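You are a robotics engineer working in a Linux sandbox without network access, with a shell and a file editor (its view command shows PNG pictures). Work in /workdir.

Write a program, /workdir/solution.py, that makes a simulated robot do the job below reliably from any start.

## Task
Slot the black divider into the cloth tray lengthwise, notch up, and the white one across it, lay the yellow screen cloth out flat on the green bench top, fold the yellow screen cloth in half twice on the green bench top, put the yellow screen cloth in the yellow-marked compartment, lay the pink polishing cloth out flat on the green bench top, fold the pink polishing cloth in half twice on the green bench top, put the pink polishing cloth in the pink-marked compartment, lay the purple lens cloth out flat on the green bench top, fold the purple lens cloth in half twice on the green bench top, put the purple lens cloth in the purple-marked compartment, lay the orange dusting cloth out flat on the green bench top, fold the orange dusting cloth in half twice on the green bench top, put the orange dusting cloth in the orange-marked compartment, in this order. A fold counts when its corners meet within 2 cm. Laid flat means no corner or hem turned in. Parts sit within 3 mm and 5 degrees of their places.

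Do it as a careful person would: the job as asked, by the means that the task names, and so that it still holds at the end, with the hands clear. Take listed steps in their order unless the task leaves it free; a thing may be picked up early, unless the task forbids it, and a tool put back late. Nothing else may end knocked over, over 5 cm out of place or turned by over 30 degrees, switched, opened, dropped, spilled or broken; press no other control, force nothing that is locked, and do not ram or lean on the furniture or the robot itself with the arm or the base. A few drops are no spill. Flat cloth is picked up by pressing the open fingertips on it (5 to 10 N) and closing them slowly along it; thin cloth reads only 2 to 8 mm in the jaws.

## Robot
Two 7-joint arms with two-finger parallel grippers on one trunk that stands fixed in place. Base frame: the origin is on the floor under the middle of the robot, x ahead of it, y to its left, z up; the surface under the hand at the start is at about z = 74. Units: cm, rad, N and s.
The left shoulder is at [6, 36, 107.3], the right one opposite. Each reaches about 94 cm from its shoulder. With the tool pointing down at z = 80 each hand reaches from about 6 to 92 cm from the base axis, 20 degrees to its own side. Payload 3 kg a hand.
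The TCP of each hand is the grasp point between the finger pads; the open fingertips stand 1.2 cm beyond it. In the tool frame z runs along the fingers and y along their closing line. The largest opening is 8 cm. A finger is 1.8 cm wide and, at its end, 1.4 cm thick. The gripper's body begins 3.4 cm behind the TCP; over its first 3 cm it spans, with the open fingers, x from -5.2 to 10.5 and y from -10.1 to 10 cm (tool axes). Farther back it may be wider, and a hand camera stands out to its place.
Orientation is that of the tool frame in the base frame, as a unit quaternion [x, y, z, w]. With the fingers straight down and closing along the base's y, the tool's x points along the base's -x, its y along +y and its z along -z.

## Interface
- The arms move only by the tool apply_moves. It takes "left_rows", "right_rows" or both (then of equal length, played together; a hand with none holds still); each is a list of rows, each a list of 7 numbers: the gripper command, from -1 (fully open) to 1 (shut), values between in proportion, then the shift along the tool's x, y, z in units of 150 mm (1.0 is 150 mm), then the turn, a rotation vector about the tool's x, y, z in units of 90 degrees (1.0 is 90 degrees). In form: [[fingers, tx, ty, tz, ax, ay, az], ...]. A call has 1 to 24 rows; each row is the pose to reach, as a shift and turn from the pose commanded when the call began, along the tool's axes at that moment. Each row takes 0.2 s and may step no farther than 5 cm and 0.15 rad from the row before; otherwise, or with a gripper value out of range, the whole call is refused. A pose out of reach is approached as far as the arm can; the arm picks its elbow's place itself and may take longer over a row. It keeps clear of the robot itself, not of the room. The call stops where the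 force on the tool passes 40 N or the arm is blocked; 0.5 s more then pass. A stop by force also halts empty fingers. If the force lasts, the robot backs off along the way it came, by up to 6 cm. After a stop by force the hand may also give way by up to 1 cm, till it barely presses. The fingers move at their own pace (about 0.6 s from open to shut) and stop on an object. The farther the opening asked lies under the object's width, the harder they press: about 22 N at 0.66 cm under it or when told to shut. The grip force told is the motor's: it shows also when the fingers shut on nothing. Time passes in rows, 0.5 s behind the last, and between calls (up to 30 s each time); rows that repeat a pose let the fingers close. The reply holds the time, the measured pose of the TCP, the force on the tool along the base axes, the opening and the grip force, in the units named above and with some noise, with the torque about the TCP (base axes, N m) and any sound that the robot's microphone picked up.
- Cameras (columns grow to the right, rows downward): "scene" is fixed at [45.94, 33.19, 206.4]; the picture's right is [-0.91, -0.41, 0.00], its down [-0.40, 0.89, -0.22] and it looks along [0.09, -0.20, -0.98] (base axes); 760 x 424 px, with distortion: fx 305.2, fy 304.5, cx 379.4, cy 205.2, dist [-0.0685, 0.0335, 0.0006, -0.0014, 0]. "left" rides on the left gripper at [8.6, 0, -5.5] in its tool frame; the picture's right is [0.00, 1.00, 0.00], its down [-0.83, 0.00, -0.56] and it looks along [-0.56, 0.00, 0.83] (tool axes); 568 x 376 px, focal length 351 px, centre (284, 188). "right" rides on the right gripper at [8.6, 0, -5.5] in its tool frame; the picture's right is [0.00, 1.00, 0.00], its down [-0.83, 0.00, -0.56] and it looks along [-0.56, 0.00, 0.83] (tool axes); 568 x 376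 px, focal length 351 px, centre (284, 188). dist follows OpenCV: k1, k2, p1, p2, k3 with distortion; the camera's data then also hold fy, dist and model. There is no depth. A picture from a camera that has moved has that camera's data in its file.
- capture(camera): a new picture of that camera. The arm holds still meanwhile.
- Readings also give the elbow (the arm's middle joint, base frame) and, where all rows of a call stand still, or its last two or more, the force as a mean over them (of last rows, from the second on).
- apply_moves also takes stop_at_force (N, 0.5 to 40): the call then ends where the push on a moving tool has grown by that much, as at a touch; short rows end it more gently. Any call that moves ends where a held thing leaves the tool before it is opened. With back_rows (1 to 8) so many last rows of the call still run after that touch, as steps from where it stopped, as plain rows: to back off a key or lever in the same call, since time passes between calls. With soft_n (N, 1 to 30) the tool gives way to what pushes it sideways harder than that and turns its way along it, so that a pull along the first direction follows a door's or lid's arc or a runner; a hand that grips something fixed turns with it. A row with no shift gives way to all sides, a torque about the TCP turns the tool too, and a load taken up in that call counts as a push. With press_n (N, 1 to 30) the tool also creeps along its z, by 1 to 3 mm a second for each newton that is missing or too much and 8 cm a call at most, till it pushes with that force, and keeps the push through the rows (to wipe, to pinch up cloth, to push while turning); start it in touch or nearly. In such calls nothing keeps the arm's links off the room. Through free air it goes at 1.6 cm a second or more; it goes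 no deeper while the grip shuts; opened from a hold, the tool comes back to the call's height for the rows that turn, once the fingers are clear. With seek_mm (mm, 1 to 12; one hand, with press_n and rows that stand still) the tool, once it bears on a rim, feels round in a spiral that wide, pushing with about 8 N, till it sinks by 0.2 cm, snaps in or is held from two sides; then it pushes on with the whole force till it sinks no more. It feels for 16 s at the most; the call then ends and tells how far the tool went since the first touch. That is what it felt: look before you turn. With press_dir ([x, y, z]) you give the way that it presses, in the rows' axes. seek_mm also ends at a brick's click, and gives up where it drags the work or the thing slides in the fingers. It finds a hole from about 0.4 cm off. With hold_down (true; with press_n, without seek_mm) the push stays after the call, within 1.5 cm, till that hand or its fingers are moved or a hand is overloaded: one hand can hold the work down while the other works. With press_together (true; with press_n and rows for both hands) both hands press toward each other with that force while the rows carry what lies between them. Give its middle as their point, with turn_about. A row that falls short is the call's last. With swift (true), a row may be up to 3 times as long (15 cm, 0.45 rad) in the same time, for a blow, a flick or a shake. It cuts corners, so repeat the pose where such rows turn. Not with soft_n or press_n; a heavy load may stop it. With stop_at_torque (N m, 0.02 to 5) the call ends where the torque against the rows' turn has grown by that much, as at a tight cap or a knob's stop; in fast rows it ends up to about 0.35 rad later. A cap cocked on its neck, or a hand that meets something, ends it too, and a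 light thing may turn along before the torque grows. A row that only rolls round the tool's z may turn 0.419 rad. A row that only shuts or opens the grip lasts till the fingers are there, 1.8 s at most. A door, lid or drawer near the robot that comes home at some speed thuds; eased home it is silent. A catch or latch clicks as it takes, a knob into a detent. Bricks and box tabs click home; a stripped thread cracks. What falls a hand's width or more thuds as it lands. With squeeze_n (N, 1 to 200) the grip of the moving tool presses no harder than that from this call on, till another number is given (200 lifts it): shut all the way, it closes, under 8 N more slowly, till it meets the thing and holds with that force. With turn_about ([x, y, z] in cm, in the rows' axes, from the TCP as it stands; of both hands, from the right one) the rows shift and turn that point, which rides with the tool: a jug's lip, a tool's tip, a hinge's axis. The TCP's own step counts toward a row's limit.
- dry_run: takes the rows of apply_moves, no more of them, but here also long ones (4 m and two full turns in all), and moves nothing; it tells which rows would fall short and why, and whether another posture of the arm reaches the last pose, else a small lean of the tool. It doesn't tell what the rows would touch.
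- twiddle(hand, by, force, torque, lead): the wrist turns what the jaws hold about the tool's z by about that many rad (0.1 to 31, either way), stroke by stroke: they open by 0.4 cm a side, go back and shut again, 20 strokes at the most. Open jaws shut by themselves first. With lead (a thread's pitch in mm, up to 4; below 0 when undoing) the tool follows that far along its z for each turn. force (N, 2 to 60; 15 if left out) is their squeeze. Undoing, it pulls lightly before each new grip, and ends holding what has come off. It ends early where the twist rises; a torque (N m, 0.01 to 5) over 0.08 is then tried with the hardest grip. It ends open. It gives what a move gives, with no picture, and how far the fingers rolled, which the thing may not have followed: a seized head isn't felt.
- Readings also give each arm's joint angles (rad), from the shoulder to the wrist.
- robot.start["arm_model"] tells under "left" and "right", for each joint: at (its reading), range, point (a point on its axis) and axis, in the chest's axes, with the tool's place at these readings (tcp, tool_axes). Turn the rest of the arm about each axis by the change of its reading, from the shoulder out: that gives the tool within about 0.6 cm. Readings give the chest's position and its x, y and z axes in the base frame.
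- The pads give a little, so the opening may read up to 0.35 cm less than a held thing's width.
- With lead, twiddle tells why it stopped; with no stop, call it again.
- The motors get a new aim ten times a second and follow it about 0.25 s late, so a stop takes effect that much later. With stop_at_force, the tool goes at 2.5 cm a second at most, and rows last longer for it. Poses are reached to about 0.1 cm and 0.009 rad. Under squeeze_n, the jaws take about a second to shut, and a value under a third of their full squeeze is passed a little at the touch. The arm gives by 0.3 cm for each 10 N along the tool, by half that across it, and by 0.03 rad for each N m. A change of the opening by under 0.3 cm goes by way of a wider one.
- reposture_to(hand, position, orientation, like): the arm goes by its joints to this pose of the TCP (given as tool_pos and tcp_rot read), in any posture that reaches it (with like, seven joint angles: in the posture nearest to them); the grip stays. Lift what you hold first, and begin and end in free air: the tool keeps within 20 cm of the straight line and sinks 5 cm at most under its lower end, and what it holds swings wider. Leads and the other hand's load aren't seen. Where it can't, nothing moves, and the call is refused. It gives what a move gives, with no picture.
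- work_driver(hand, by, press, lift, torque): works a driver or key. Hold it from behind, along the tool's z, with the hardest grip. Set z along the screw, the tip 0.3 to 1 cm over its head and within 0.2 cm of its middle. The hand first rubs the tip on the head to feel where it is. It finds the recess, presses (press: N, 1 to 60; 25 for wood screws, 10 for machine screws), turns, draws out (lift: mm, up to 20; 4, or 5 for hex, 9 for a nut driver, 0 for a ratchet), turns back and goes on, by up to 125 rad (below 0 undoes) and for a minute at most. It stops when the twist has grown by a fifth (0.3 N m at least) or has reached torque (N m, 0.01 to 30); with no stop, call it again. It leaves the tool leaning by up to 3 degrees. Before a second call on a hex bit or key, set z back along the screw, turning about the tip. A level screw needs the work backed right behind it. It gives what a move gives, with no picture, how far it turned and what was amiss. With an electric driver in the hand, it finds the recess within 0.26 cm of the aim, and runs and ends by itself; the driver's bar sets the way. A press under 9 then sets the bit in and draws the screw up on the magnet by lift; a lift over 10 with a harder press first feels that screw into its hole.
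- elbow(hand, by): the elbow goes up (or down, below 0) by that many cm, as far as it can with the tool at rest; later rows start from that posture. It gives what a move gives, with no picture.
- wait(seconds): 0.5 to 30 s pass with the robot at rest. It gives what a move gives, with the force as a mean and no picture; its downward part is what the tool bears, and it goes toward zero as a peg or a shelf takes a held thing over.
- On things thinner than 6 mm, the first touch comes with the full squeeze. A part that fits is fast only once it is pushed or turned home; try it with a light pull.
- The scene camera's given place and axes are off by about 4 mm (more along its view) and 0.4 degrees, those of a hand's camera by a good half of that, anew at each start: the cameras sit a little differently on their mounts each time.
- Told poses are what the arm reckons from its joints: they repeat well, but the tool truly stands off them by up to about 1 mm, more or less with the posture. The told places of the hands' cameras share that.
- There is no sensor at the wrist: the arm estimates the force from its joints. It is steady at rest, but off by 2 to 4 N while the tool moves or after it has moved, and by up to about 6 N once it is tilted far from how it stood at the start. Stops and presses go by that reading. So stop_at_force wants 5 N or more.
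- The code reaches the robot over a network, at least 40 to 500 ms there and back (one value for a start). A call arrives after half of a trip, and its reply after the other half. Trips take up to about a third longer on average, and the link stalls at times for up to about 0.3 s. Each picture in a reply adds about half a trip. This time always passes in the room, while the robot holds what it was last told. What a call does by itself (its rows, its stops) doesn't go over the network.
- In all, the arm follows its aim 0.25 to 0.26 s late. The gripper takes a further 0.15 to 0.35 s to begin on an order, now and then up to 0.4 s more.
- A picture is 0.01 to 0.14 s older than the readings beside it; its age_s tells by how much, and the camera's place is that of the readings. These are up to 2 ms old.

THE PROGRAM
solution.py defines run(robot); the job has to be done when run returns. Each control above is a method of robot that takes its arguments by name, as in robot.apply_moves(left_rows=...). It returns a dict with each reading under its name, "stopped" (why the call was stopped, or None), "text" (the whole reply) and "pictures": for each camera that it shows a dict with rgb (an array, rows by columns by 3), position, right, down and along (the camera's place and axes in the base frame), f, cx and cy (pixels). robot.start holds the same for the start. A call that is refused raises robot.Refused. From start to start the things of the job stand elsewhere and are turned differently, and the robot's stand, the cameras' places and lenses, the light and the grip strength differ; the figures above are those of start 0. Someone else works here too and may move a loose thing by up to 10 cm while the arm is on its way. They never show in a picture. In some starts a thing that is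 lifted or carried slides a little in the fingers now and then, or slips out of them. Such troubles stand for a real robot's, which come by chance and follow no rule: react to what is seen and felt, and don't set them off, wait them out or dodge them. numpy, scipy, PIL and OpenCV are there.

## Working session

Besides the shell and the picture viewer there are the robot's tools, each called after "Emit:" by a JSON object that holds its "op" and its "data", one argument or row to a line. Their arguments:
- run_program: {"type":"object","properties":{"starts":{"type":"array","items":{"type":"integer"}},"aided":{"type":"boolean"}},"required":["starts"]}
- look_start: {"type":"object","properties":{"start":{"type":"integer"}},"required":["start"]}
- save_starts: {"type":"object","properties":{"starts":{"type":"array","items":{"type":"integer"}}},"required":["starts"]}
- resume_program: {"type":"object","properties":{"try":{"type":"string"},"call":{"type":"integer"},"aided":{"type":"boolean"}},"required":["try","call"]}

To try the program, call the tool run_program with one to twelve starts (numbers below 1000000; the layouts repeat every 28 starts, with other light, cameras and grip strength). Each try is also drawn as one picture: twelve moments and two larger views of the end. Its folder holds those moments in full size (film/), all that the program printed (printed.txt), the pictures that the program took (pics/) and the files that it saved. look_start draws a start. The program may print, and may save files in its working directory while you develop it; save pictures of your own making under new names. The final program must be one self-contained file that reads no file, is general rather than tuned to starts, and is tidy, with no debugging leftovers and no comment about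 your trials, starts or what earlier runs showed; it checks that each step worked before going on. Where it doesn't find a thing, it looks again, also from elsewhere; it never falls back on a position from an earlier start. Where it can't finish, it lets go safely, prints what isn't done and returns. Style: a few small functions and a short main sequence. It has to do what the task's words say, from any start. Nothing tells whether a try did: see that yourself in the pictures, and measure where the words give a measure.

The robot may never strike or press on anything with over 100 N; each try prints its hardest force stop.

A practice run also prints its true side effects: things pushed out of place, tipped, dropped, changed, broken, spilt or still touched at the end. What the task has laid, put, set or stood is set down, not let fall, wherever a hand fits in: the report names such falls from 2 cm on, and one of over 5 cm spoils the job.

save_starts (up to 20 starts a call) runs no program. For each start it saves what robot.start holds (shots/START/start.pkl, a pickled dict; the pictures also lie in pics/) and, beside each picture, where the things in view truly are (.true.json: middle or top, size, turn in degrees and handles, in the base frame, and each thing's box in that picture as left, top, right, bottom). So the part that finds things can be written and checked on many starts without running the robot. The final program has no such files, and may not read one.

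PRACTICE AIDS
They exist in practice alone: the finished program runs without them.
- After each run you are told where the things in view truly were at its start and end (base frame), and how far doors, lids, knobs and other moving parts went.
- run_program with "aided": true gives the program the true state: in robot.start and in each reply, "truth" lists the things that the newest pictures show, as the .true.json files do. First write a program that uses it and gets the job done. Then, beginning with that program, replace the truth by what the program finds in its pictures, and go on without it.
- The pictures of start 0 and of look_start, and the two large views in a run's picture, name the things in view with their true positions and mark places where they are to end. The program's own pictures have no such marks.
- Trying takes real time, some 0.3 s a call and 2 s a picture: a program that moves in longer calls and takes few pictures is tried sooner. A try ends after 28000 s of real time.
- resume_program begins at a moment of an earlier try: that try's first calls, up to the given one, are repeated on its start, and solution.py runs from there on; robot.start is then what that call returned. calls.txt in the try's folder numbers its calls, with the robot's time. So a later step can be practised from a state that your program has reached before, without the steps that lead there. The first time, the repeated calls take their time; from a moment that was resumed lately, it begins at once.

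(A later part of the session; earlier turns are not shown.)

```bash
cd /workdir && sed -n 1,420p src/4_cloth.py
```

```text
# ----------------------------------------------------------- handling cloth

CLOTH_SIDE = 25.0
FOLDED_SIDE = 12.8
CLOTH_THICKNESS = 0.15
FINGER_THICKNESS = 1.4
SOFT_GRIP = 0.03
LEFTWARD = np.array([0.0, 1.0])
STRIP_ANGLE = -18


def facing(hand):
    """The yaw at which a hand faces the other one."""
    return -90 * SIDE[hand]


def pair(left, right, lean=3, gap=None, splay=0):
    """Waypoints at which two hands touch the bench; they face each other, but for a splay to the rear."""
    yaw = wrap(heading(right - left) + 135) - 135
    return {"left": pose(left, TOUCH_Z, yaw - splay, lean, 0, gap),
            "right": pose(right, TOUCH_Z, yaw + 180 + splay, lean, 0, gap)}


def abreast(middle, span, ahead=0, **stance):
    """Waypoints of two hands side by side, with their line square to a direction."""
    return pair(middle + span / 2 * towards(ahead + 90), middle - span / 2 * towards(ahead + 90), **stance)


def carry(rig, spots, onward, steps, **options):
    """Move hands in steps from their spots, each step as run, rise and, if need be, opening and outward roll."""
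    def waypoint(hand, run, rise, gap=None, roll=0):
        return pose(spots[hand][:2] + run * onward, spots[hand][2] + rise, *spots[hand][3:5], -SIDE[hand] * roll, gap)

    rig.move({hand: [waypoint(hand, *step) for step in steps] for hand in spots}, **options)


def pinch(rig, spots, height=0.6, press=0.17):
    """Feel down from a height till the open fingertips touch, press a little deeper and close them slowly.

    If a hand is rolled, its higher finger stays on the cloth while the other one scrapes along the bench.
    """
    def closing(spot, gap):
        roll = np.clip(np.radians(spot[5]) * (spot[6] + FINGER_THICKNESS) / (gap + FINGER_THICKNESS), -0.12, 0.12)
        slide = np.sign(roll) * (spot[6] - gap) / 2 - 1.2 * roll
        return pose(spot[:2] + slide * towards(spot[3] + 90), spot[2] + height - abs(roll) * gap / 2, *spot[3:5], np.degrees(roll), gap)

    above = {hand: closing(spot, spot[6]) for hand, spot in spots.items()}
    rig.move({hand: [spot + [*(-back * towards(spot[3])), rise, 0, 0, 0, 0] for back, rise in ((4, 12), (0, 4), (0, 1), (0, 0))]
              for hand, spot in above.items()})
    sunk = {hand: spot[2] - rig.feel_down(hand) + press for hand, spot in above.items()}
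    touch = [float(rig.place(h)[2]) for h in spots]  #dbg
    for ease in (0, 0.07, 0.14, 0.22):
        opening = max(rig.width(hand) for hand in spots)
        gaps = np.linspace(opening, SOFT_GRIP, int(opening / 0.37) + 2)
        with suppress(Mishap):
            rig.move({hand: [np.append(closing(spot, late)[:6] - [0, 0, sunk[hand] - ease, 0, 0, 0], gap)
                             for late, gap in zip([opening, *gaps], [*gaps, SOFT_GRIP])] for hand, spot in spots.items()}, hold=3)
            break
    log("   pinch", rig.state["t"], ease, touch, [(rig.state[h + "_force"][2], rig.width(h)) for h in spots])  #dbg


def corner_spot(hand, tip, inward, layers, bite, lean=0):
    """The waypoint with one finger on a corner of some layers and the other on the bench beyond its tip."""
    yaw = facing(hand) + wrap(heading(inward) + 90 - facing(hand), 180)
    roll = np.degrees(layers * CLOTH_THICKNESS / (bite + 1 + FINGER_THICKNESS)) * towards(yaw + 90) @ inward
    return pose(tip + (bite - 1) / 2 * inward, TOUCH_Z + layers * CLOTH_THICKNESS, yaw, lean, roll, bite + 1)


def scooping(hand, edge, inward, run, z, roll, gap):
    """The waypoint that has the tip of a hand's outer pad some way in from a cloth's edge, at height z."""
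    yaw = wrap(heading(inward) + 90 + 58 * SIDE[hand], 180) - 58 * SIDE[hand]
    offset, lift = turned([gap / 2, TOUCH_Z - BENCH_Z], roll)
    return pose(edge + (run + offset) * inward, z + lift, yaw, 0, roll * towards(yaw + 90) @ inward, gap)


def scoop(rig, edges, inward, steps):
    """Pin a cloth with one finger, turn up its edge like a page with the other and close them on it.

    Each step gives the outer pad's run and its rise over the height first felt, the roll and the opening.
    """
    def way(hand, *steps):
        return [scooping(hand, edges[hand], inward, run, floor[hand] + rise, *rest) for run, rise, *rest in steps]

    floor, (start, _, *stance) = dict.fromkeys(edges, BENCH_Z), steps[0]
    rig.move({hand: way(hand, *((start, rise, *stance) for rise in (8, 3, 1.2, 0.7))) for hand in edges})
    for hand in edges:
        floor[hand] += rig.feel_down(hand) - way(hand, (0, 0.05, *stance))[0][2]
    rig.move({hand: way(hand, *steps) for hand in edges}, pace=0.18, hold=2)
    log("   scoop", rig.state["t"], {h: (round(float(floor[h]), 2), rig.width(h)) for h in edges})  #dbg


def take_corners(rig, tips, inward, layers=1):
    """Scoop up corners of a far hem, each with the hand of its side; tells whether all are held."""
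    roll, drag = TUNE("roll", 1.75) * layers, TUNE("drag", 1.4) * (layers - 1)  # the drag brings the hems of two layers level
    steps = [(-1.1, -0.1, roll, 3.6), (-0.3, -0.1, roll, 2.8)]
    steps += [(drag + run, *rest) for run, *rest in (
        (-0.3, -0.1, roll, 2.8), (0.4, -0.1, 1.25 * roll, 2.1), (0.85, 0.2 + layers * CLOTH_THICKNESS, -8, 1.7),
        (1.3, 0.8, -2, 1.7), (2.3, 0.8, 0, 1.2), (3.5, 1.2, 0, SOFT_GRIP))]
    for deeper in (0, 0.6):
        hems = {hand: tip + TUNE("inset", 0.9) * turned(inward, 90 * SIDE[hand]) + deeper * inward
                for hand, tip in tips.items() if not rig.holds(hand)}
        if hems:
            scoop(rig, hems, inward, steps)
    grips(rig, tips)  #dbg
    return all(rig.holds(hand) for hand in tips)


def iron(rig, edges, dwell=1):
    """Pin a cloth with one finger and wipe it flat with the other, out to an edge.

    Each hand is given a point of the edge and the direction inward from there.
    """
    def way(hand, *steps):
        return [scooping(hand, *edges[hand], run, floor[hand] + rise, -np.degrees(slant / (gap + FINGER_THICKNESS)), gap)
                for run, rise, slant, gap in steps]

    floor = dict.fromkeys(edges, BENCH_Z)
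    rig.move({hand: way(hand, (0, 12, 0, 0.3), (5, 5, 0, 0.3), (5, 1.6, 0, 0.3), (5, 1, 0, 0.3)) for hand in edges})
    for hand in edges:
        floor[hand] += rig.feel_down(hand) - TOUCH_Z - 0.08
    with suppress(Mishap):
        rig.move({hand: way(hand, (5, 0, 0, 0.3), (4.3, 0.1, 0.1, 1), (1.3, 0.1, 0.1, 3.8), (1.1, 0, 0, 3.8)) for hand in edges},
                 pace=0.2, hold=dwell)
    log("   iron", rig.state["t"], {h: (round(float(floor[h]), 2), rig.state[h + "_force"]) for h in edges}, rig.state["stopped"])  #dbg
    rig.move({hand: way(hand, (1.1, 1, 0, 3.8), (1.1, 4, 0, 3.8), (-3, 12, 0, 3.8)) for hand in edges})


def pat(rig, hand, xy, yaw, shift=(0, 0)):
    """Press the shut fingertips on a cloth and draw its top layer along by a shift; returns the height felt."""
    rig.move({hand: [pose(xy, TOUCH_Z + 5, yaw, 0, 0, 0.2), pose(z=TOUCH_Z + 1.4)]}, pace=3, hold=1)
    z = rig.feel_down(hand)
    rig.move({hand: [pose(z=z - 0.08), pose(xy + shift), pose(), pose(z=z + 0.5)]}, pace=0.5)
    rig.move({hand: [pose(z=TOUCH_Z + 5)]})
    return z


def check_grip(rig, *hands):
    grips(rig, hands)  #dbg
    if not all(rig.holds(hand) for hand in hands):
        raise Mishap("the cloth is not in the fingers")


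def depth_in(outline, xy):
    """How far a point lies inside an outline; negative outside."""
    return cv2.pointPolygonTest(outline, (float(xy[0]), float(xy[1])), True)


def find_cloth(rig, site, colour):
    """Outline of a cloth, wherever on the bench it lies."""
    for hand, near in (("left", (11, 66)), ("left", (19, 60)), ("left", (0, 40)), ("right", (0, 5)), ("right", (25, 15))):
        if hand == "left":
            rig.move({hand: [view_pose(np.append(site.tray + near, BENCH_Z), 54, -10, -25)], "right": [rig.rest["right"]]})
            rig.raise_elbows()
        if colour in site.note_cloths(rig.look(hand) if hand == "left" else look_at(rig, hand, site.tray + near)):
            return site.cloths[colour]
    raise Mishap(f"the {colour} cloth was not found")


def pick_up(rig, site, colour):
    """Lift a cloth, however it lies, by a spot clear of other things; returns the hand that holds it."""
    outline, others = site.cloths[colour], [site.cloths[other] for other in site.cloths if other != colour]

    def drawback(hand, xy):
        crowding = sum(max(0, 6 + depth_in(other, xy)) for other in others) + 3 * max(0, 7 - site.room_at(xy))
        strain = max(0, abs(reach(hand, xy) - 54) - 22) + 2 * (hand == "right")
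        return norm(xy - site.work) + 5 * (2 * max(0, 3.5 - depth_in(outline, xy)) + crowding + strain)

    grid = middle_of(outline) + np.mgrid[-14:14:0.7, -14:14:0.7].reshape(2, -1).T
    hand, spot = min(((hand, xy) for xy in grid if depth_in(outline, xy) > 0 for hand in SIDE),
                     key=lambda choice: drawback(*choice))
    pinch(rig, {hand: pose(spot, TOUCH_Z, 0, 0, 0, 5.5)}, height=1.4)
    rig.move({hand: [pose(z=BENCH_Z + 10), pose(spot + 4 * unit(site.work - spot), BENCH_Z + 33)]}, pace=3.5)
    check_grip(rig, hand)
    return hand


def put_down(rig, hand, place):
    """Lower a hanging cloth into a heap on the bench."""
    rig.move({hand: [pose(place), pose(z=BENCH_Z + 5)]}, pace=4)
    rig.move({hand: [pose(gap=8), pose(), pose(), pose(z=BENCH_Z + 14), pose(place - [8, 0], BENCH_Z + 28)]})


# ------------------------------------------------- opening a cloth in the air

HANG_AXIS = np.array([50.0, 0.0])
HANG_Z = BENCH_Z + 51
VIEW_DISTANCE = 34
VIEW_TURNS = (-68, -23, 22, 67)


def approach_yaw(hand):
    return -102 * SIDE[hand]


def hanging_mask(picture, colour):
    """The hanging cloth, without things of its colour on the bench behind it."""
    mask = tint_mask(picture, colour, against_grey=True)
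    pixels = np.argwhere(mask)
    mask[tuple(pixels[unit(rays(picture, pixels[:, ::-1]))[:, 2] < -0.11].T)] = 0
    blobs = sorted(contours(mask), key=cv2.contourArea)
    if not blobs or cv2.contourArea(blobs[-1]) < 1500:
        raise Mishap("no cloth hangs from the hand")
    return cv2.drawContours(np.zeros_like(mask), blobs[-1:], 0, 1, -1)


def beside(picture, mask, points):
    """How far points show outside a mask: once with height counting much, once hardly."""
    pixels = project(picture, points).T[::-1]
    return np.array([map_coordinates(distance_transform_edt(mask == 0, sampling=(weight, 1)), pixels, order=0, cval=999)
                     for weight in (4, 0.15)]) * VIEW_DISTANCE / picture["f"]


def hanging_shape(rig, holder, colour):
    """Turn the cloth before the other hand's camera and carve its lower part out of space.

    Returns points measured from the grip, and the margin that the cloth's sway added to them.
    """
    viewer, grip = OTHER[holder], np.append(HANG_AXIS, HANG_Z)

    def misses(points, turn, level):
        view = view_pose(grip + [0, 0, level + 8], VIEW_DISTANCE, approach_yaw(viewer), 70)
        rig.move({holder: [pose(HANG_AXIS, HANG_Z, facing(holder) + turn, 0, 0)], viewer: [view]}, smooth=True, hold=1)
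        picture = rig.look(viewer)
        keep_view(rig, holder, picture, turn)  #dbg
        return beside(picture, hanging_mask(picture, colour), grip + turned(points, turn))

    plane = turned(np.mgrid[0:1, -15:15:0.3, -37:-3:0.3].reshape(3, -1).T, approach_yaw(viewer) - VIEW_TURNS[0])
    low = np.min(plane[:, 2] + 3 * misses(plane, VIEW_TURNS[0], -31)[0])
    space = np.mgrid[-13:13:0.3, -13:13:0.3, low - 7:low + 11:0.3].reshape(3, -1).T
    strict, loose = np.sort([misses(space, turn, low) for turn in VIEW_TURNS], axis=0).swapaxes(0, 1)
    miss = np.maximum(strict[-2], loose[-1])  # a tip seen edge-on may be missing from one view
    margin = miss[np.argmin(space[:, 2] + 3 * miss)] + 0.3
    if margin > 3:
        raise Mishap("the hanging cloth cannot be made out")
    return space[miss < margin], margin


def corner_hold(shape):
    """The lowest corner of a hanging shape and the side from which it is easiest to reach."""
    tip = shape[shape[:, 2].argmin()]
    tip = shape[(norm(shape - tip) < 1.8) & (shape[:, 2] < tip[2] + 1.3)].mean(axis=0)
    spot = np.append(tip[:2], shape[:, 2].min() + 1.4)
    around = (shape - spot)[shape[:, 2] < spot[2] + 6, :2]
    return spot, {side: np.max(around @ towards(side)) for side in range(0, 360, 10)}


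def hem_holds(shape, margin):
    """The two places where the hems rise from the lowest corner, each with the side it faces."""
    level = shape[:, 2].min() + 5
    cut = shape[np.abs(shape[:, 2] - level) < 0.2, :2]
    across = np.linalg.svd(cut - cut.mean(axis=0), full_matrices=False)[2][0]
    holds = []
    for out in (across, -across):
        extent = cut @ out
        end = cut[extent > extent.max() - 2].mean(axis=0)
        holds.append((np.append(end + (extent.max() - margin - 1.2 - end @ out) * out, level), heading(out)))
    return holds


def turn_for(holder, side):
    """How far the holder must turn to show a side of the cloth to the other hand."""
    return wrap(approach_yaw(OTHER[holder]) + 180 - side)


def take_hanging(rig, holder, spot, side):
    """Close the free hand, held level, on a spot of the hanging cloth."""
    taker, turn = OTHER[holder], turn_for(holder, side)
    xy, z = HANG_AXIS + turned(spot[:2], turn), HANG_Z + spot[2]
    yaw = approach_yaw(taker)
    back = pose(xy - 10 * towards(yaw), z - 1, yaw, 85, 0, 6)
    rig.move({holder: [pose(yaw=facing(holder) + turn)], taker: [back]}, smooth=True, hold=6)
    aim_error(rig, taker, np.append(xy, z), turn)  #dbg
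    rig.move({taker: [pose(xy - 4 * towards(yaw)), pose(xy, z), pose(), pose(gap=3), pose(gap=0)]}, pace=2, hold=3)
    grips(rig, [taker])  #dbg
    if not rig.holds(taker):
        rig.move({taker: [pose(gap=8), back]})
    return rig.holds(taker)


def level_hands(rig, holder, span, z, pitch):
    """Swing the two grips side by side."""
    taker = OTHER[holder]
    start = {hand: rig.measured(hand) for hand in SIDE}
    middle, apart = (rig.place(holder) + rig.place(taker)) / 2, rig.place(holder) - rig.place(taker)
    ways = {holder: [], taker: []}
    for share in (0.25, 0.5, 0.75, 1):
        half = unit(unit(apart) * (1 - share) + [0, SIDE[holder] * share, 0]) * (norm(apart) * (1 - share) + span * share) / 2
        for hand, sign in ((holder, 1), (taker, -1)):
            place = middle * (1 - share) + np.append(HANG_AXIS, z) * share + sign * half
            yaw = np.interp(share, [0, 0.6], [start[hand][3], facing(hand)])
            ways[hand].append(pose(place, place[2], yaw, start[hand][4] * (1 - share) + pitch * share, 0))
    rig.move(ways, pace=4.2)


def hand_over(rig, holder):
    taker = OTHER[holder]
    level_hands(rig, holder, min(norm(rig.place(holder) - rig.place(taker)) - 0.5, 13), HANG_Z - 9, 45)
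    check_grip(rig, taker)
    away = HANG_AXIS + [0, 24 * SIDE[holder]]
    rig.move({holder: [pose(gap=8), pose(), pose(), pose(away), pose(z=HANG_Z - 20, yaw=approach_yaw(holder), pitch=60)],
              taker: [pose(), pose(), pose(), pose(z=HANG_Z - 4), pose(HANG_AXIS, HANG_Z, facing(taker) - 30, 0)]})


def swing_round(rig, spots, onward, run, rise):
    """Bring the hands to a step from their spots, keeping the cloth between them stretched."""
    start = {hand: rig.measured(hand) for hand in SIDE}
    spans = [norm(both["left"][:2] - both["right"][:2]) for both in (start, spots)]
    ways = {hand: [] for hand in SIDE}
    for share in np.linspace(0, 1, 5)[1:]:
        now = {hand: start[hand] + share * (spot + [*(run * onward), rise, 0, 0, 0, 0] - start[hand])
               for hand, spot in spots.items()}
        middle = (now["left"][:2] + now["right"][:2]) / 2
        for hand, spot in now.items():
            ways[hand].append(pose(middle + np.interp(share, [0, 1], spans) / 2 * unit(spot[:2] - middle), *spot[2:6]))
    rig.move(ways, smooth=True, hold=3)
    check_grip(rig, *SIDE)


def lay_down(rig, place, span, ahead):
    """Draw a cloth that hangs between the hands backward onto the bench, and let go of it at a place."""
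    spots, onward = abreast(place, span, ahead), -towards(ahead)
    run = place[0] - 63
    swing_round(rig, spots, onward, run, 28)
    corners(rig, "hanging"); log("   F", rig.state["left_force"], rig.state["right_force"])  #dbg
    carry(rig, spots, onward, [(run, 24.5), (run + 4, 21), (-4, 2.8), (0, 0.6)], pace=2.5)
    carry(rig, spots, onward, [(gap / 2 - 0.5, 0.6, gap) for gap in (1, 2, 3, 4, 4, 4)] + [(2, 2, 4, 4), (2, 6, 4, 10)], pace=1.2)


def open_in_air(rig, site, colour):
    """Regrip till the cloth hangs by a corner, take a far hem too and lay it down with one fold left in it."""
    if pick_up(rig, site, colour) == "right":
        put_down(rig, "right", site.work + 6 * LEFTWARD)
        return
    rig.move({"left": [pose(), pose(HANG_AXIS, HANG_Z, facing("left") - 40)],
              "right": [pose((55, -42), 104, 100, 0), pose((55, -30), 104, approach_yaw("right"), 55)]})
    holder = "left"
    for _ in range(7):
        rig.raise_elbows()
        shape, margin = hanging_shape(rig, holder, colour)
        log("  hang", holder, "t", rig.state["t"], "low", shape[:, 2].min().round(1), "margin", margin)  #dbg
        if shape[:, 2].min() > -1.15 * CLOTH_SIDE:
            spot, bulk = corner_hold(shape)
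            side = min(bulk, key=lambda side: max(bulk[side], 2.5) + (turn_for(holder, side) / 75) ** 2)
            if take_hanging(rig, holder, spot, side):
                hand_over(rig, holder)
                holder = OTHER[holder]
        elif take_hanging(rig, holder, *min(hem_holds(shape, margin), key=lambda hold: abs(turn_for(holder, hold[1])))):
            span = norm(rig.place("left") - rig.place("right")) + 0.5
            level_hands(rig, holder, span, HANG_Z - 17, 15)
            return lay_down(rig, site.work + [-4.5, 2], span, 18 * SIDE[holder])
    raise Mishap("the cloth would not open")


# --------------------------------------------------- flattening and folding

def survey(rig, site, colour, place):
    """Outline of the cloth in the work area, seen from above a place."""
    rig.move({"left": [pose(z=BENCH_Z + 14, gap=8), view_pose(np.append(place, BENCH_Z), 45, -90, -28)],
              "right": [pose(rig.place("right")[:2] - 8 * LEFTWARD, BENCH_Z + 14, gap=8),
                        pose(site.work - [5, 34], BENCH_Z + 22, 45, 0, 0)]})
    rig.raise_elbows()
    picture = rig.look("left")
    outline = site.note_cloths(picture).get(colour)
    keep_survey(rig, picture, outline, site.work)  #dbg
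    if outline is None:
        raise Mishap(f"the {colour} cloth is not in the work area")
    return outline


def misshape(outline, width, length):
    """How far, at worst, an outline is from a full rectangle of a size."""
    box = see_rectangle(outline)
    sides = norm(box - np.roll(box, -1, axis=0))
    blunt = max(-depth_in(outline, corner) for corner in box)
    ragged = max(abs(depth_in(np.float32(box), xy)) for xy in outline)
    log("  shape", sides, "blunt %.2f ragged %.2f" % (blunt, ragged))  #dbg
    return max(blunt, ragged, *0.6 * np.abs(np.sort(sides) - [width, width, length, length]))


def far_hem(site, outline):
    """Left and right corner of a straight, square hem on the far side of an outline, or None."""
    found = []
    tips = see_corners(outline)
    for right, ahead, back in tips:
        for left, on, behind in tips:
            along = heading(left - right)
            bends = np.array([heading(ahead), heading(-behind), heading(back) - 90, heading(on) - 90]) - along
            awkward = max(0, abs(wrap(along - 95)) - 40) + 20 * max(0, reach("left", left) - 78, reach("right", right) - 78)
            awkward += 40 * (min(site.room_at(left + 2.4 * towards(along - 135)), site.room_at(right + 2.4 * towards(along - 45))) < 3.3)
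            found.append((abs(norm(left - right) - CLOTH_SIDE + 0.5) + np.abs(wrap(bends)).sum() / 12 + awkward / 4, left, right))
    flaw, left, right = min(found, key=lambda hem: hem[0], default=(np.inf,) * 3)
    log("  hem flaw", np.round(flaw, 1), left, right)  #dbg
    return (left, right) if flaw < 9 else None


def lay_by_hem(rig, site, left, right):
    """Lift a cloth by both corners of its far hem, pull that hem taut and draw the cloth out flat."""
    middle, ahead = (left + right) / 2, heading(right - left) + 90
    inward = -towards(ahead)
    if not take_corners(rig, {"left": left, "right": right}, inward):
        spots = abreast(middle, norm(right - left) - 2, ahead)
        return carry(rig, spots, inward, [(3, 2), (1, 0.8), (0, 0.8, 3), (0, 0.8), (0, 0.8), (0, 5)], pace=1.2)
    span = norm(rig.place("left") - rig.place("right"))
    carry(rig, abreast(middle, span, ahead), inward, [(7, 7), (9, CLOTH_SIDE + 3)], pace=3)
    carry(rig, abreast(middle, CLOTH_SIDE + 1, ahead), inward, [(9, CLOTH_SIDE + 3)], pace=0.1, stop_at_force=5)
    log("   taut", span, norm(rig.place("left") - rig.place("right")), rig.state["left_force"], rig.state["right_force"], (rig.state["stopped"] or "")[:60])  #dbg
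    lay_down(rig, site.work - [CLOTH_SIDE / 2, 0], norm(rig.place("left") - rig.place("right")) - TUNE("ease", 0.9), 0)


def smooth_out(rig, site, colour, outline):
    """Wipe out the corners of a spread cloth, two opposite ones at a time; returns its new outline."""
    box = see_rectangle(outline)
    for left, right in ((0, 2), (3, 1)):
        iron(rig, {"left": corner_of(box, left), "right": corner_of(box, right)})
    return survey(rig, site, colour, site.work)


def lay_flat(rig, site, colour):
    """Spread a cloth out in the work area; returns its outline."""
    outline = find_cloth(rig, site, colour)
```

```bash
cd /workdir && sed -n 420,620p src/4_cloth.py; cat src/5_main.py
```

```text
    outline = find_cloth(rig, site, colour)
    for attempt in range(TUNE("lays", 9)):
        if cv2.contourArea(outline) > 0.87 * CLOTH_SIDE ** 2:
            outline = smooth_out(rig, site, colour, outline)
            if misshape(outline, CLOTH_SIDE, CLOTH_SIDE) < 0.8:
                return outline
        hem = far_hem(site, outline)
        if hem and cv2.contourArea(outline) > 0.4 * CLOTH_SIDE ** 2 and attempt % 6 < 5:
            lay_by_hem(rig, site, *hem)
        else:
            open_in_air(rig, site, colour)
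        outline = survey(rig, site, colour, site.work)
    raise Mishap("the cloth does not lie flat")


def fold_first(rig, site, colour, outline):
    """Lift the flat cloth by the middles of two hems and draw it down doubled; returns its new outline."""
    near_left, near_right, far_right, far_left = see_rectangle(outline)
    left, right = (near_left + far_left) / 2, (near_right + far_right) / 2
    spots = pair(left + 1.75 * unit(right - left), right + 1.75 * unit(left - right), gap=TUNE("g1", 4.8))
    onward = towards(STRIP_ANGLE + 90)
    pinch(rig, spots)
    carry(rig, spots, onward, [(0, 3)], pace=1.5)
    check_grip(rig, *SIDE)
    carry(rig, spots, onward, [(0, 14)], pace=2)
    ends = abreast(site.work + 3 * onward, CLOTH_SIDE - 3.3, STRIP_ANGLE + 90)
    swing_round(rig, ends, onward, -17, 14)
    corners(rig, "doubled")  #dbg
    carry(rig, ends, onward, [(-17, 11), (-15, 9.2), (-10, 7.5), (-5.5, 4.5), (-2, 2.2), (0, 1)], pace=2)
    wipe = [(2.5, 1.3), (3.3, 1), (4, 0.5), (4.1, 0.35), (4.1, 0.35), (4.1, 1.3), (4.1, 5)]
    carry(rig, ends, onward, [(gap / 2 - 0.5, 1, gap) for gap in (1, 2, 3, 4, 4)] + wipe, pace=1.2)
    NOW["tag"] = "f1"  #dbg
    outline = survey(rig, site, colour, site.work)
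    if misshape(outline, CLOTH_SIDE / 2, CLOTH_SIDE) > TUNE("f1", 1.1):
        raise Mishap("the first fold is uneven")
    return outline


def corner_of(box, index):
    """A corner of a box and the direction that halves its angle."""
    return box[index], unit(unit(box[index - 1] - box[index]) + unit(box[index - 3] - box[index]))


def corner_near(rig, hand, colour, box, index):
    """Where a hand's camera now sees a near corner, which may have slid along its side or risen."""
    picture, (tip, inward) = rig.look(hand), corner_of(box, index)
    cloth, eye = see_spread(picture, colour), picture["position"][:2]
    cloth = cloth[norm(cloth - tip) < 5]
    if not len(cloth):
        raise Mishap("the cloth has slid away")
    sight, across = cloth[np.argmin(cloth @ inward)] - eye, box[0] - box[1]
    return eye + sight * min(1, (tip - eye) @ across / (sight @ across))


def leaves_layer(rig, colour, inward):
    """Whether a layer still lies beyond the right hand's fingers after they have scooped up a corner."""
    cloth = see_spread(rig.look("right"), colour) - rig.place("right")[:2]
    log("   beyond", np.min(cloth[norm(cloth) < 6] @ inward, initial=0))  #dbg
    return np.any((norm(cloth) < 6) & (cloth @ inward < -2.4))


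def turn_over(rig, colour, box):
    """Lift the far end of a doubled cloth by both corners and lay it onto the near end."""
    def arc(corners, *steps):
        end = corners + turned(np.array(TUNE("land", [[2.5, -0.9], [1.3, 0.9]])), heading(along))
        spots = [(pair(*(start + share * (end - start)), lean=22), rise) for share, rise in steps]
        rig.move({hand: [both[hand] + [0, 0, rise, 0, 0, 0, 0] for both, rise in spots] for hand in SIDE}, pace=2)
        return spots[-1][0]

    along, across = unit(box[2] + box[3] - box[0] - box[1]), unit(box[3] - box[2])
    rel(rig, "strip", box[2], along)  #dbg
    if take_corners(rig, {"right": box[2]}, -along, 2):
        rel(rig, "scooped", box[2], along); shot(rig, "right", "scoop")  #dbg
        rig.move({"right": [pose(box[2] - 1.7 * along + 0.8 * across, TOUCH_Z + 1.6, heading(across), 24, 0)]}, pace=1)
        for deeper in (0, 0.6, 1.1):
            if not rig.holds("left"):
                tip = box[3] - across - deeper * (along + across / 2)
                pinch(rig, {"left": corner_spot("left", tip, turned(-along, 10), 1.6, 2.6, lean=5)}, 0.7, 0.15)
                shot(rig, "left", "scoop")  #dbg
    check_grip(rig, *SIDE)
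    start = np.array([rig.place(hand)[:2] for hand in SIDE])
    arc(box[:2], (0.03, 2), (0.12, 5), (0.3, 7.5), (0.55, 8), (0.75, 6))
    ends = np.array([corner_near(rig, hand, colour, box, index) for index, hand in enumerate(SIDE)])
    log("   ends moved", turned(ends - box[:2], -heading(along)).round(1).tolist()); shot(rig, "right", "aim"); shot(rig, "left", "aim")  #dbg
    spots = arc(ends, (0.95, 2.3), (1, 1.1))
    grips(rig, SIDE); rel(rig, "land", box[1], along)  #dbg
    carry(rig, spots, -along, [(gap / 2 - 0.5, 1.1, gap) for gap in range(1, 6)] + [(2.5, 1.1), (5, 1.1), (5, 4)], pace=1.2)
    rig.move({hand: [pose(box.mean(axis=0) + 15 * SIDE[hand] * LEFTWARD, BENCH_Z + 14, pitch=0)] for hand in SIDE})


def look_down(rig, colour, place, z=BENCH_Z + 0.4):
    """The right hand's picture of a folded cloth from close above, and the cloth's outline."""
    rig.move({"right": [view_pose(np.append(place, z), 35, 60, -30), pose(gap=8)], "left": [rig.rest["left"]]})
    rig.raise_elbows()
    picture = rig.look("right")
    outline = see_cloth(picture, colour, z)
    keep_survey(rig, picture, outline, place)  #dbg
    if outline is None:
        raise Mishap(f"the {colour} cloth is not where it was put")
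    return picture, outline


def fold_second(rig, colour, outline):
    """Fold the doubled cloth end onto end and press the crease; returns its new outline."""
    box = see_rectangle(outline, STRIP_ANGLE)
    order(rig, box)  #dbg
    rig.move({"left": [rig.rest["left"]]})
    turn_over(rig, colour, box)
    NOW["tag"] = "f2"  #dbg
    box = see_rectangle(look_down(rig, colour, (box[0] + box[1] + 2 * box.mean(axis=0)) / 4)[1], STRIP_ANGLE)
    along = unit(box[2] + box[3] - box[0] - box[1])
    for share in (0.25, 0.75):
        pat(rig, "right", box[2] + share * (box[3] - box[2]) - 1 * along, heading(along))
    outline = look_down(rig, colour, box.mean(axis=0))[1]
    rel(rig, "folded", box[1], along)  #dbg
    if misshape(outline, FOLDED_SIDE, FOLDED_SIDE) > TUNE("f2", 1.5):
        raise Mishap("the second fold is uneven")
    return outline


def push_to_edge(rig, colour, place):
    """Slide a folded cloth by its crease till its four corners overhang the bench; returns its box."""
    for _ in range(4):
        picture, outline = look_down(rig, colour, place)
        box, bench = see_rectangle(outline, STRIP_ANGLE), see_spread(picture, "green")
        along = unit(box[2] + box[3] - box[0] - box[1])
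        edge = np.percentile(bench[np.abs(bench[:, 1] - box[1, 1]) < 12, 0], 0.5)
        run = (outline[:, 0].min() - edge + TUNE("over", 2.3)) / along[0]
        log("   edge", edge, "run", run, "angle", heading(along))  #dbg
        if run < 0.6:
            return box
        start, place = (box[2] + box[3]) / 2 + 0.8 * along, box.mean(axis=0) - run * along
        rig.move({"right": [pose(start + 1.2 * along, TOUCH_Z + 4, heading(along), 0, 0, 6.5), pose(z=TOUCH_Z + 1)]})
        rig.move({"right": [pose(z=TOUCH_Z + 0.2), pose(), pose(start - run * along), pose(),
                            pose(start - (run - 1) * along), pose(z=TOUCH_Z + 2)]}, pace=0.8)
    raise Mishap("the cloth will not slide")


def take_tips(rig, colour, tip, inward):
    """Turn up the overhanging corners of a folded cloth from below and lift the cloth by them."""
    def go(*steps, **options):
        rig.move({"right": [scooping("right", tip, inward, run, BENCH_Z + rise, *rest) for run, rise, *rest in steps]}, **options)

    go((-0.5, 8, 10, 7.8), (-0.5, 2, 20, 7.8), (-0.3, -1.8, 21, 7.8))
    go(*TUNE("cs", [(0.4, -1.8, 21, 7.8), (1.3, 0.1, 15, 5), (1.6, 0.8, 0, 2.6), (1.9, 0.6, 0, 1.7), (3.5, 0.6, 0, SOFT_GRIP)]),
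       pace=0.2, hold=2)
    shot(rig, "right", "tips"); allc(rig, "tips")  #dbg
    if leaves_layer(rig, colour, inward):
        raise Mishap("a corner of the cloth was left behind")
    go((3.6, 3.5, 0, SOFT_GRIP), (5, 9, 0, SOFT_GRIP), (12, 19, 0, SOFT_GRIP), (15, 23, 0, SOFT_GRIP), pace=1.5)
    shot(rig, "right", "tips"); allc(rig, "up")  #dbg
    check_grip(rig, "right")


def drape(rig, place, onward):
    """Draw a cloth that hangs by its corners down into a compartment, let go and wipe the corners flat."""
    def go(*steps, **options):
        rig.move({"right": [pose(place + run * onward, TOUCH_Z + 0.4 + rise, heading(onward) - 90, 0, -lean, gap)
                            for run, rise, lean, gap in steps]}, **options)

    go((2, 23, 15, None), (-12, 22, 42, None), smooth=True, hold=3)
    go((-12, 17, 42, None), (-9, 14.5, 36, None), (-5, 11.5, 26, None), (0, 7, 16, None), (3, 3, 8, None), (4.2, 1.1, 0, None), pace=2)
    shot(rig, "right", "drape"); rel(rig, "drape", place, onward)  #dbg
    go((4.2, 1.1, 0, 1), (4.7, 1.1, 0, 2), *[(4.9, 1.1, 0, 2.4)] * 2, (6.7, 1.1, 0, 2.4), (6.7, 4.5, 0, 2.4), pace=1.2)
    shot(rig, "right", "drape"); rel(rig, "let go", place, onward)  #dbg
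    go((2, 4, 0, 0.2), *[(2, 1, 0, 0.2)] * 2, (7, 1, 0, 0.2), *[(7, 0.5, 0, 0.2)] * 3, (7, 5, 0, 0.2), pace=1.2)


def stow(rig, site, colour, outline):
    """Take the folded cloth to its compartment."""
    site.marks = find_marks(rig, "right", site.marks)
    place, onward = site.marks[TUNE("to", colour)], towards(wrap(tray_pose(site.marks)[1], 90) + 45)
    box = push_to_edge(rig, colour, middle_of(outline))
    rel(rig, "pushed", *corner_of(box, 1))  #dbg
    take_tips(rig, colour, *corner_of(box, 1))
    drape(rig, place, onward)
    NOW["tag"] = "in"  #dbg
    outline = look_down(rig, colour, place, TRAY_FLOOR_Z + 0.4)[1]
    rel(rig, "stowed", place, onward)  #dbg
    if norm(middle_of(outline) - place) > 2.5 or misshape(outline, FOLDED_SIDE, FOLDED_SIDE) > 1.5:
        raise Mishap("the cloth does not lie folded in its compartment")


def withdraw(rig, hand):
    """Open a hand and take it up, away from the other one and to its rest."""
    place = rig.place(hand)
    room = max(0, 18 - abs(place - rig.place(OTHER[hand]))[1])
    rig.move({hand: [pose(gap=max(rig.width(hand), 2.5)), pose(), pose(), pose(z=max(place[2], BENCH_Z + 6)),
                     pose(place[:2] + room * SIDE[hand] * LEFTWARD, max(place[2], BENCH_Z + 18)), rig.rest[hand]]})


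def set_down(rig, site):
    """Lower whatever the hands hold onto the work area and take them to their rests."""
    for hand in sorted(SIDE, key=lambda hand: rig.holds(hand) * rig.place(hand)[2]):
        with suppress(Mishap):
            if rig.holds(hand) and not rig.holds(OTHER[hand]) and rig.place(hand)[2] > BENCH_Z + 5:
                rig.move({hand: [pose(z=BENCH_Z + 35, pitch=0, roll=0)]})
                put_down(rig, hand, site.work + 6 * LEFTWARD)
            withdraw(rig, hand)


# ------------------------------------------------------------------ the job

def clear_work_area(rig, site):
    """The orange cloth comes last but lies in the way: heap it at the back of the bench."""
    for shade in DIVIDERS:
        site.stands[shade] = find_divider(rig, "right", shade, site.stand)
    find_cloth(rig, site, "orange")
    put_down(rig, pick_up(rig, site, "orange"), site.tray + [35, 65])


def do_cloth(rig, site, colour):
    NOW.update(col=colour, tag="lay")  #dbg
    outline = lay_flat(rig, site, colour)
    outline = fold_first(rig, site, colour, outline)
    outline = fold_second(rig, colour, outline)
    stow(rig, site, colour, outline)


def persist(step, rig, site, *what, tries=6):
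    """Do a step, starting it afresh after each mishap."""
    for tries_left in reversed(range(TUNE("tries", tries))):
        try:
            return step(rig, site, *what)
        except Mishap as mishap:
            log("MISHAP", rig.state["t"], what, mishap)  #dbg
            set_down(rig, site)
            if not tries_left:
                raise


def run(robot):
    rig = Rig(robot)
    steps = [(fit_divider, shade, "divider") for shade in DIVIDERS] + [(do_cloth, colour, "cloth") for colour in COLOURS]
    steps = steps[TUNE("first", 0):TUNE("steps", 6)]  #dbg
    try:
        site = Site(find_marks(rig, "right"))
        rig.rest["left"][1] += site.work[1]
        for hand in ("right", "left"):
            calibrate(rig, hand, site.tray)
        log("MOUNT", {h: m.round(3).tolist() for h, m in rig.mount.items()})  #dbg
        persist(clear_work_area, rig, site)
        while steps:
            persist(steps[0][0], rig, site, steps[0][1])
            log("DONE", steps[0][1], rig.state["t"])  #dbg
            steps.pop(0)
        rig.move({hand: [rig.rest[hand]] for hand in SIDE})
    except Mishap as mishap:
        print(f"Stopped because {mishap}. Not done:", ", ".join(f"the {name} {kind}" for _, name, kind in steps))
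```

```bash
cd /workdir && cat src/2_vision.py src/3_tray.py
```

```text
# ------------------------------------------------------------------ vision

# Lowest hue, highest hue and lowest saturation.
TINTS = {"yellow": (42, 80, 0.45), "pink": (305, 358, 0.22), "purple": (238, 290, 0.25),
         "orange": (5, 28.5, 0.42), "green": (130, 190, 0.3), "brown": (28.5, 48, 0.27)}


def remounted(picture, error):
    """The picture with its camera shifted and turned by an error given in the camera's axes."""
    axes = np.array([picture["right"], picture["down"], picture["along"]], float)
    right, down, along = Rotation.from_rotvec(error[3:], degrees=True).as_matrix() @ axes
    return dict(picture, position=picture["position"] + error[:3] @ axes, right=right, down=down, along=along)


def project(picture, points):
    """Pixels at which 3D points show."""
    seen = (points - picture["position"]) @ np.array([picture["right"], picture["down"], picture["along"]]).T
    return picture["f"] * seen[:, :2] / np.maximum(seen[:, 2:], 1e-3) + [picture["cx"] - 0.5, picture["cy"] - 0.5]


def rays(picture, pixels):
    slope = (np.reshape(pixels, (-1, 2)) - [picture["cx"] - 0.5, picture["cy"] - 0.5]) / picture["f"]
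    return slope @ np.array([picture["right"], picture["down"]]) + picture["along"]


def on_level(picture, pixels, z):
    """Where pixels lie on the level plane at height z."""
    ray, eye = rays(picture, pixels), picture["position"]
    return np.float32(eye[:2] + ray[:, :2] * (z - eye[2]) / np.minimum(ray[:, 2:], -1e-3))


def hsv(picture):
    return cv2.split(cv2.cvtColor(cv2.GaussianBlur(np.float32(picture["rgb"]) / 255, (0, 0), 0.8), cv2.COLOR_RGB2HSV))


def tint_mask(picture, colour, against_grey=False):
    low, high, pale = TINTS[colour]
    if against_grey:
        cast = np.median(picture["rgb"], axis=(0, 1))
        picture = dict(picture, rgb=picture["rgb"] / cast * cast.mean())
        low, high, pale = low - 6, high + 8, 0.2
    hue, saturation, value = hsv(picture)
    return np.uint8((hue > low) & (hue < high) & (saturation > pale) & (saturation * value > 0.03))


def square(size):
    return np.ones((size, size), np.uint8)


def contours(mask, mode=cv2.RETR_EXTERNAL):
    return [c for c in cv2.findContours(mask, mode, cv2.CHAIN_APPROX_NONE)[0] if len(c) > 40]


def middle_of(outline):
    moments = cv2.moments(np.float32(outline))
    return np.array([moments["m10"], moments["m01"]]) / moments["m00"]


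def see_marks(picture):
    """Middles of the tray's coloured frames that show whole, by colour."""
    marks = {}
    for colour in COLOURS:
        for contour in contours(tint_mask(picture, colour), cv2.RETR_LIST):
            outline = on_level(picture, contour, TRAY_FLOOR_Z)
            area, box = cv2.contourArea(outline), np.prod(cv2.minAreaRect(outline)[1])
            if cv2.contourArea(contour, oriented=True) > 0 and 85 < area < 135 and area > 0.93 * box:
                marks[colour] = middle_of(outline)
    return marks


def see_bars(picture, shade, top_z):
    """Black or white bars standing over the bench, each as (middle, direction, length) of its top edge."""
    _, saturation, value = hsv(picture)
    green = tint_mask(picture, "green")
    if not green.any():
        return []
    ground = green | tint_mask(picture, "brown")
    bright = value > 0.7 * np.median(value[green > 0])
    bars = []
    for contour in contours(cv2.morphologyEx(np.uint8((saturation < 0.27) & (bright == (shade == "white"))),
                                             cv2.MORPH_OPEN, square(3))):
        blob = cv2.drawContours(np.zeros_like(green), [contour], 0, 1, -1)
        around = cv2.dilate(blob, square(11)) > cv2.dilate(blob, square(7))
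        outline = on_level(picture, contour, top_z)
        _, size, angle = cv2.minAreaRect(outline)
        if max(size) < 12 or min(size) > 7 or ground[around].mean() < 0.55:
            continue
        angle += 90 * (size[0] < size[1])
        along, across = turned(outline - picture["position"][:2], -angle).T
        far = np.percentile(across, 90 if across.mean() > 0 else 10)
        middle = [(along.min() + along.max()) / 2, far - 0.15 * np.sign(far)]
        bars.append((picture["position"][:2] + turned(middle, angle), angle, np.ptp(along)))
    return bars


def see_cloth(picture, colour, z=BENCH_Z + 0.15):
    """Outline of a cloth that lies at height z, or None."""
    core = cv2.morphologyEx(tint_mask(picture, colour), cv2.MORPH_OPEN, square(3))
    solid = cv2.erode(core, square(21))
    outlines = [on_level(picture, contour, z) for contour in contours(core)
                if (cv2.drawContours(np.zeros_like(core), [contour], 0, 1, -1) & solid).any()]
    outlines = [outline for outline in outlines if 25 < cv2.contourArea(outline) < 900]
    return max(outlines, key=cv2.contourArea, default=None)


def see_spread(picture, colour):
    """The places on the bench's level at which a colour shows."""
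    mask = cv2.morphologyEx(tint_mask(picture, colour), cv2.MORPH_OPEN, square(5))
    return on_level(picture, np.argwhere(mask)[:, ::-1], BENCH_Z)


def see_notch(picture, middle, angle, z):
    """Where a bar's face is cut through at height z, or None."""
    along = np.arange(-8, 8, 0.04)
    points = np.array([[*(middle + step * towards(angle)), z + rise] for rise in (-0.3, 0, 0.3) for step in along])
    pixels = np.float32(project(picture, points)).reshape(3, -1, 2)
    face = cv2.remap(np.float32(picture["rgb"]), pixels, None, cv2.INTER_LINEAR).mean(axis=0)
    before, after = np.roll(face, 16, axis=0), np.roll(face, -16, axis=0)
    narrowness = norm(face - (before + after) / 2) - norm(before - after)
    peak = narrowness.argmax()
    contrast = norm(face - (before + after)[peak] / 2) * (np.abs(along - along[peak]) < 0.64)
    log("   notch", narrowness[peak], along[peak])  #dbg
    return middle + along[contrast > contrast.max() / 2].mean() * towards(angle) if narrowness[peak] > 18 else None


def see_corners(outline):
    """Sharp outward corners of an outline, each as (tip, one edge's direction, the other's)."""
    ring = outline if cv2.contourArea(outline, oriented=True) > 0 else outline[::-1]
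    ring = np.vstack([ring, ring[:1]])
    run = np.append(0, np.cumsum(norm(np.diff(ring, axis=0))))
    ring = np.column_stack([np.interp(np.arange(0, run[-1], 0.1), run, column) for column in ring.T])
    ahead = unit(np.roll(ring, -35, axis=0) - np.roll(ring, -6, axis=0))
    behind = unit(np.roll(ring, 35, axis=0) - np.roll(ring, 6, axis=0))
    chord = unit(np.roll(ring, -20, axis=0) - np.roll(ring, 20, axis=0))
    bulge = np.sum((ring - np.roll(ring, 20, axis=0)) * turned(chord, -90), axis=1)
    peaks = (bulge > 0.8) & (bulge == np.max([np.roll(bulge, shift) for shift in range(-15, 16)], axis=0))
    return list(zip(ring[peaks], ahead[peaks], behind[peaks]))


def see_rectangle(outline, ahead=0):
    """Corners of the four-sided fit to an outline, looking ahead: near left, near right, far right, far left."""
    middle, _, angle = cv2.minAreaRect(outline)
    angle = ahead + wrap(angle - ahead, 90)
    lines = []
    for quarter in range(4):
        out, along = turned(outline - middle, -angle - 90 - 90 * quarter).T
        side = (out > 0.5 * out.max()) & (np.abs(along) < 0.8 * along.max())
        slope, offset = np.polyfit(along[side], out[side], 1)
        lines.append([*turned([1, -slope], angle + 90 + 90 * quarter), -offset])
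    meets = np.cross(lines, np.roll(lines, -1, axis=0))
    return middle + meets[:, :2] / meets[:, 2:]


# ------------------------------------------------------- tray and dividers

# Length, direction in the tray and height of the notch's middle over the lower edge.
DIVIDERS = {"black": (34.2, 0, 2.7), "white": (32.2, 90, 0.7)}
DIVIDER_HEIGHT = 3.4
STAND_Z = BENCH_Z + 0.8
GRIP_HEIGHT = 2.2
GRIP_OFFSET = 2.2


def look_at(rig, hand, xy, turn=0, distance=50):
    """Picture of a place on the bench, from as nearly above as the arm reaches."""
    xy = np.array(xy, float)
    pitch = np.interp(reach(hand, xy), [45, 85], [-25, 8])
    view = view_pose(np.append(xy, BENCH_Z), distance, bearing(hand, xy) + turn, pitch)
    rig.move({hand: [view], OTHER[hand]: [rig.rest[OTHER[hand]]]})
    rig.raise_elbows()
    return rig.look(hand)


def tray_pose(marks):
    """Middle of the tray and the direction of its long side."""
    corners = np.array(list(marks.values()))
    spokes = sorted(corners - corners.mean(axis=0), key=heading)
    sides = spokes[0] + spokes[1], spokes[1] + spokes[2]
    long_side, short_side = sorted(sides, key=norm, reverse=True)
    angle = heading(long_side)
    return corners.mean(axis=0), angle + wrap(heading(short_side) - angle, 90) / 2


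class Site:
    """Where things on the bench were last seen."""

    def __init__(self, marks):
        self.marks = marks
        self.stands = {}
        self.cloths = {}
        self.right_edge = self.tray[1] - 24

    @property
    def tray(self):
        return tray_pose(self.marks)[0]

    @property
    def stand(self):
        return np.mean([middle for middle, _ in self.stands.values()] or [self.tray + [24, 25]], axis=0)

    @property
    def work(self):
        """Middle of the free patch of bench beside the tray."""
        return np.array([48, max(self.tray[1] + 38, 0)])

    def note_cloths(self, picture):
        """Keep and return the outlines of the cloths that a picture shows on the bench."""
        seen = {colour: see_cloth(picture, colour) for colour in COLOURS}
        self.cloths = {colour: outline for colour, outline in seen.items()
                       if outline is not None and middle_of(outline)[1] > self.right_edge}
        return self.cloths

    def room_at(self, xy):
        """How far a place is from the walls and bars that a finger must not come down on."""
        run = np.linspace(-17, 17, 35)[:, None]
        tray, angle = tray_pose(self.marks)
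        walls = [(tray + offset * towards(side + 90), side) for side in (angle, angle + 90) for offset in (-17, 0, 17)]
        return min(norm(middle + run * towards(side) - xy).min() for middle, side in walls + list(self.stands.values()))


def find_marks(rig, hand, known=None):
    """All four marks of the tray. Once their pattern is known, seeing some of them is enough."""
    guess = tray_pose(known)[0] if known else (45, -30)
    places = [guess, (45, -42), (45, -18), (58, -30)]
    for attempt in range(8):
        seen = see_marks(look_at(rig, hand, places.pop(0), (0, 20, -20)[attempt % 3] - 20 * (hand == "left")))
        log("   marks", seen)  #dbg
        if len(seen) == len(COLOURS):
            return seen
        if known and seen:
            before, now = (np.array([marks[colour] for colour in seen]) for marks in (known, seen))
            angle = heading(now[-1] - now[0]) - heading(before[-1] - before[0])
            return {colour: now.mean(axis=0) + turned(xy - before.mean(axis=0), angle) for colour, xy in known.items()}
        places.insert(0 if seen else len(places), np.mean(list(seen.values()), axis=0) if seen else guess)
    raise Mishap("the tray was not found")


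def calibrate(rig, hand, tray):
    """Find how the hand's camera really sits, from the tray's marks seen from several sides."""
    pictures = [look_at(rig, hand, tray, turn, distance) for turn, distance in ((50, 52), (0, 42), (-50, 52))]
    sights = [(picture, COLOURS.index(colour), project(picture, np.array([[*xy, TRAY_FLOOR_Z]])))
              for picture in pictures for colour, xy in see_marks(picture).items()]

    def misfit(unknown):
        marks = np.column_stack([tray + unknown[6:].reshape(4, 2), [TRAY_FLOOR_Z] * 4])
        misses = [project(remounted(picture, unknown[:6]), marks[[mark]]) - pixel for picture, mark, pixel in sights]
        return np.append(misses, 1.5 * unknown[:6])

    rig.mount[hand] = rig.mount[hand] + least_squares(misfit, np.zeros(14)).x[:6]
    fit = least_squares(misfit, np.zeros(14)); log("calib", hand, len(sights), fit.x[:6], "rms", fit.fun[:-6].std().round(2), "tray", tray + fit.x[6:].reshape(4, 2).mean(0))  #dbg


def find_divider(rig, hand, shade, guess):
    """Middle and direction of a divider in its stand, with its notch the right way up."""
    length, _, notch_height = DIVIDERS[shade]
    for place in (guess, (68, -20), (68, 5), (55, -5)):
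        picture = look_at(rig, hand, place, -bearing(hand, np.array(place)) / 2)
        for closer in range(4):
            bars = [bar for bar in see_bars(picture, shade, STAND_Z + DIVIDER_HEIGHT) if bar[2] < length + 2]
            log("   bars", shade, bars)  #dbg
            if not bars:
                break
            middle, angle, seen = max(bars, key=lambda bar: bar[2])
            if closer and seen > length / 2 and norm(middle - place) < 3:
                notch = see_notch(picture, middle, angle, STAND_Z + notch_height)
                if notch is not None:
                    return notch, angle
            place = middle
            rig.move({hand: [view_pose(np.append(place, STAND_Z + 3), 33 + closer, wrap(angle + 90, 180), 2 * closer)]})
            picture = rig.look(hand)
    raise Mishap(f"the {shade} divider was not found")


def divider_grip(hand, middle, angle):
    """Where and at what yaw a hand holds a divider, clear of the notch."""
    facing = bearing(hand, middle) - 20 * SIDE[hand]
    yaw = facing + wrap(angle - facing, 180)
    return middle - GRIP_OFFSET * towards(yaw), yaw


def take_divider(rig, hand, middle, angle):
    xy, yaw = divider_grip(hand, middle, angle)
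    rig.move({hand: [pose(xy - 3 * unit(xy - SHOULDER[hand]), BENCH_Z + 14, yaw, 0, 0, 3), pose(xy, STAND_Z + 5.5)]})
    if not rig.move({hand: [pose(z=STAND_Z + GRIP_HEIGHT)]}, stop_at_force=8):
        rig.move({hand: [pose(gap=1), pose(gap=0)]}, hold=1)
    rig.move({hand: [pose(z=STAND_Z + GRIP_HEIGHT + 2), pose(z=TRAY_RIM_Z + 7)]}, pace=2)
    log("  took", rig.width(hand))  #dbg


def lower_divider(rig, hand, middle, angle, floor_z):
    """Lower a divider to a floor, jiggling and feeling it into the slots that it meets; tells whether it got there."""
    xy, yaw = divider_grip(hand, middle, angle)
    home = floor_z + GRIP_HEIGHT
    rig.move({hand: [pose(xy, home + 9, yaw, 0, 0), pose(z=home + 5)]}, pace=3.5)
    jiggle = [pose(xy + 0.25 * towards(yaw + 45 * step), home + 3.9 - 0.04 * step) for step in range(36)]
    rig.move({hand: [pose(z=home + 4)] + jiggle + [pose(xy), pose(z=home - 0.1)]}, pace=0.3, stop_at_force=8)
    thing(rig, hand, "down")  #dbg
    height = np.inf
    while home + 0.5 < rig.place(hand)[2] < height - 0.3:
        height = rig.place(hand)[2]
        rig.feel_in(hand)
        thing(rig, hand, "sought")  #dbg
    if rig.place(hand)[2] < home + 0.5:
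        return True
    rig.move({hand: [pose(z=home + 9)]}, pace=1)
    return False


def press_home(rig, hand):
    """Let go of a divider, press on its top edge and check its height."""
    top = TRAY_FLOOR_Z + DIVIDER_HEIGHT + TOUCH_Z - BENCH_Z
    rig.move({hand: [pose(gap=2), pose(), pose(z=top + 1.2), pose(), pose(gap=0)]}, pace=2)
    touched = rig.move({hand: [pose(z=top - 0.6)]}, pace=0.2, stop_at_force=7)
    height = rig.place(hand)[2] - top
    thing(rig, hand, f"pressed {touched} {height:.2f}")  #dbg
    rig.move({hand: [pose(z=top + 8), pose(gap=8)]})
    if not touched or abs(height) > 0.2:
        raise Mishap("a divider does not stand on the tray's floor")


def fit_divider(rig, site, shade):
    """Take a divider from its stand to its slots; if it will not go in, put it back."""
    middle, angle = site.stands[shade] = find_divider(rig, "right", shade, site.stand)
    hand = min(SIDE, key=lambda hand: max(reach(hand, middle), reach(hand, site.tray)))
    if hand == "left":
        middle, angle = find_divider(rig, hand, shade, middle)
    divider_error(rig, hand, shade, middle, angle)  #dbg
    take_divider(rig, hand, middle, angle)
    for _ in range(8):
        site.marks = find_marks(rig, hand, site.marks)
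        tray, tray_angle = tray_pose(site.marks)
        log("  tray", tray, tray_angle)  #dbg
        if not rig.holds(hand):
            raise Mishap(f"the {shade} divider is not in the fingers")
        if lower_divider(rig, hand, tray, tray_angle + DIVIDERS[shade][1], TRAY_FLOOR_Z):
            return press_home(rig, hand)
    if lower_divider(rig, hand, middle, angle, STAND_Z):
        rig.move({hand: [pose(gap=3), pose(), pose(), pose(z=BENCH_Z + 14)]})
    raise Mishap(f"the {shade} divider would not go in")
```

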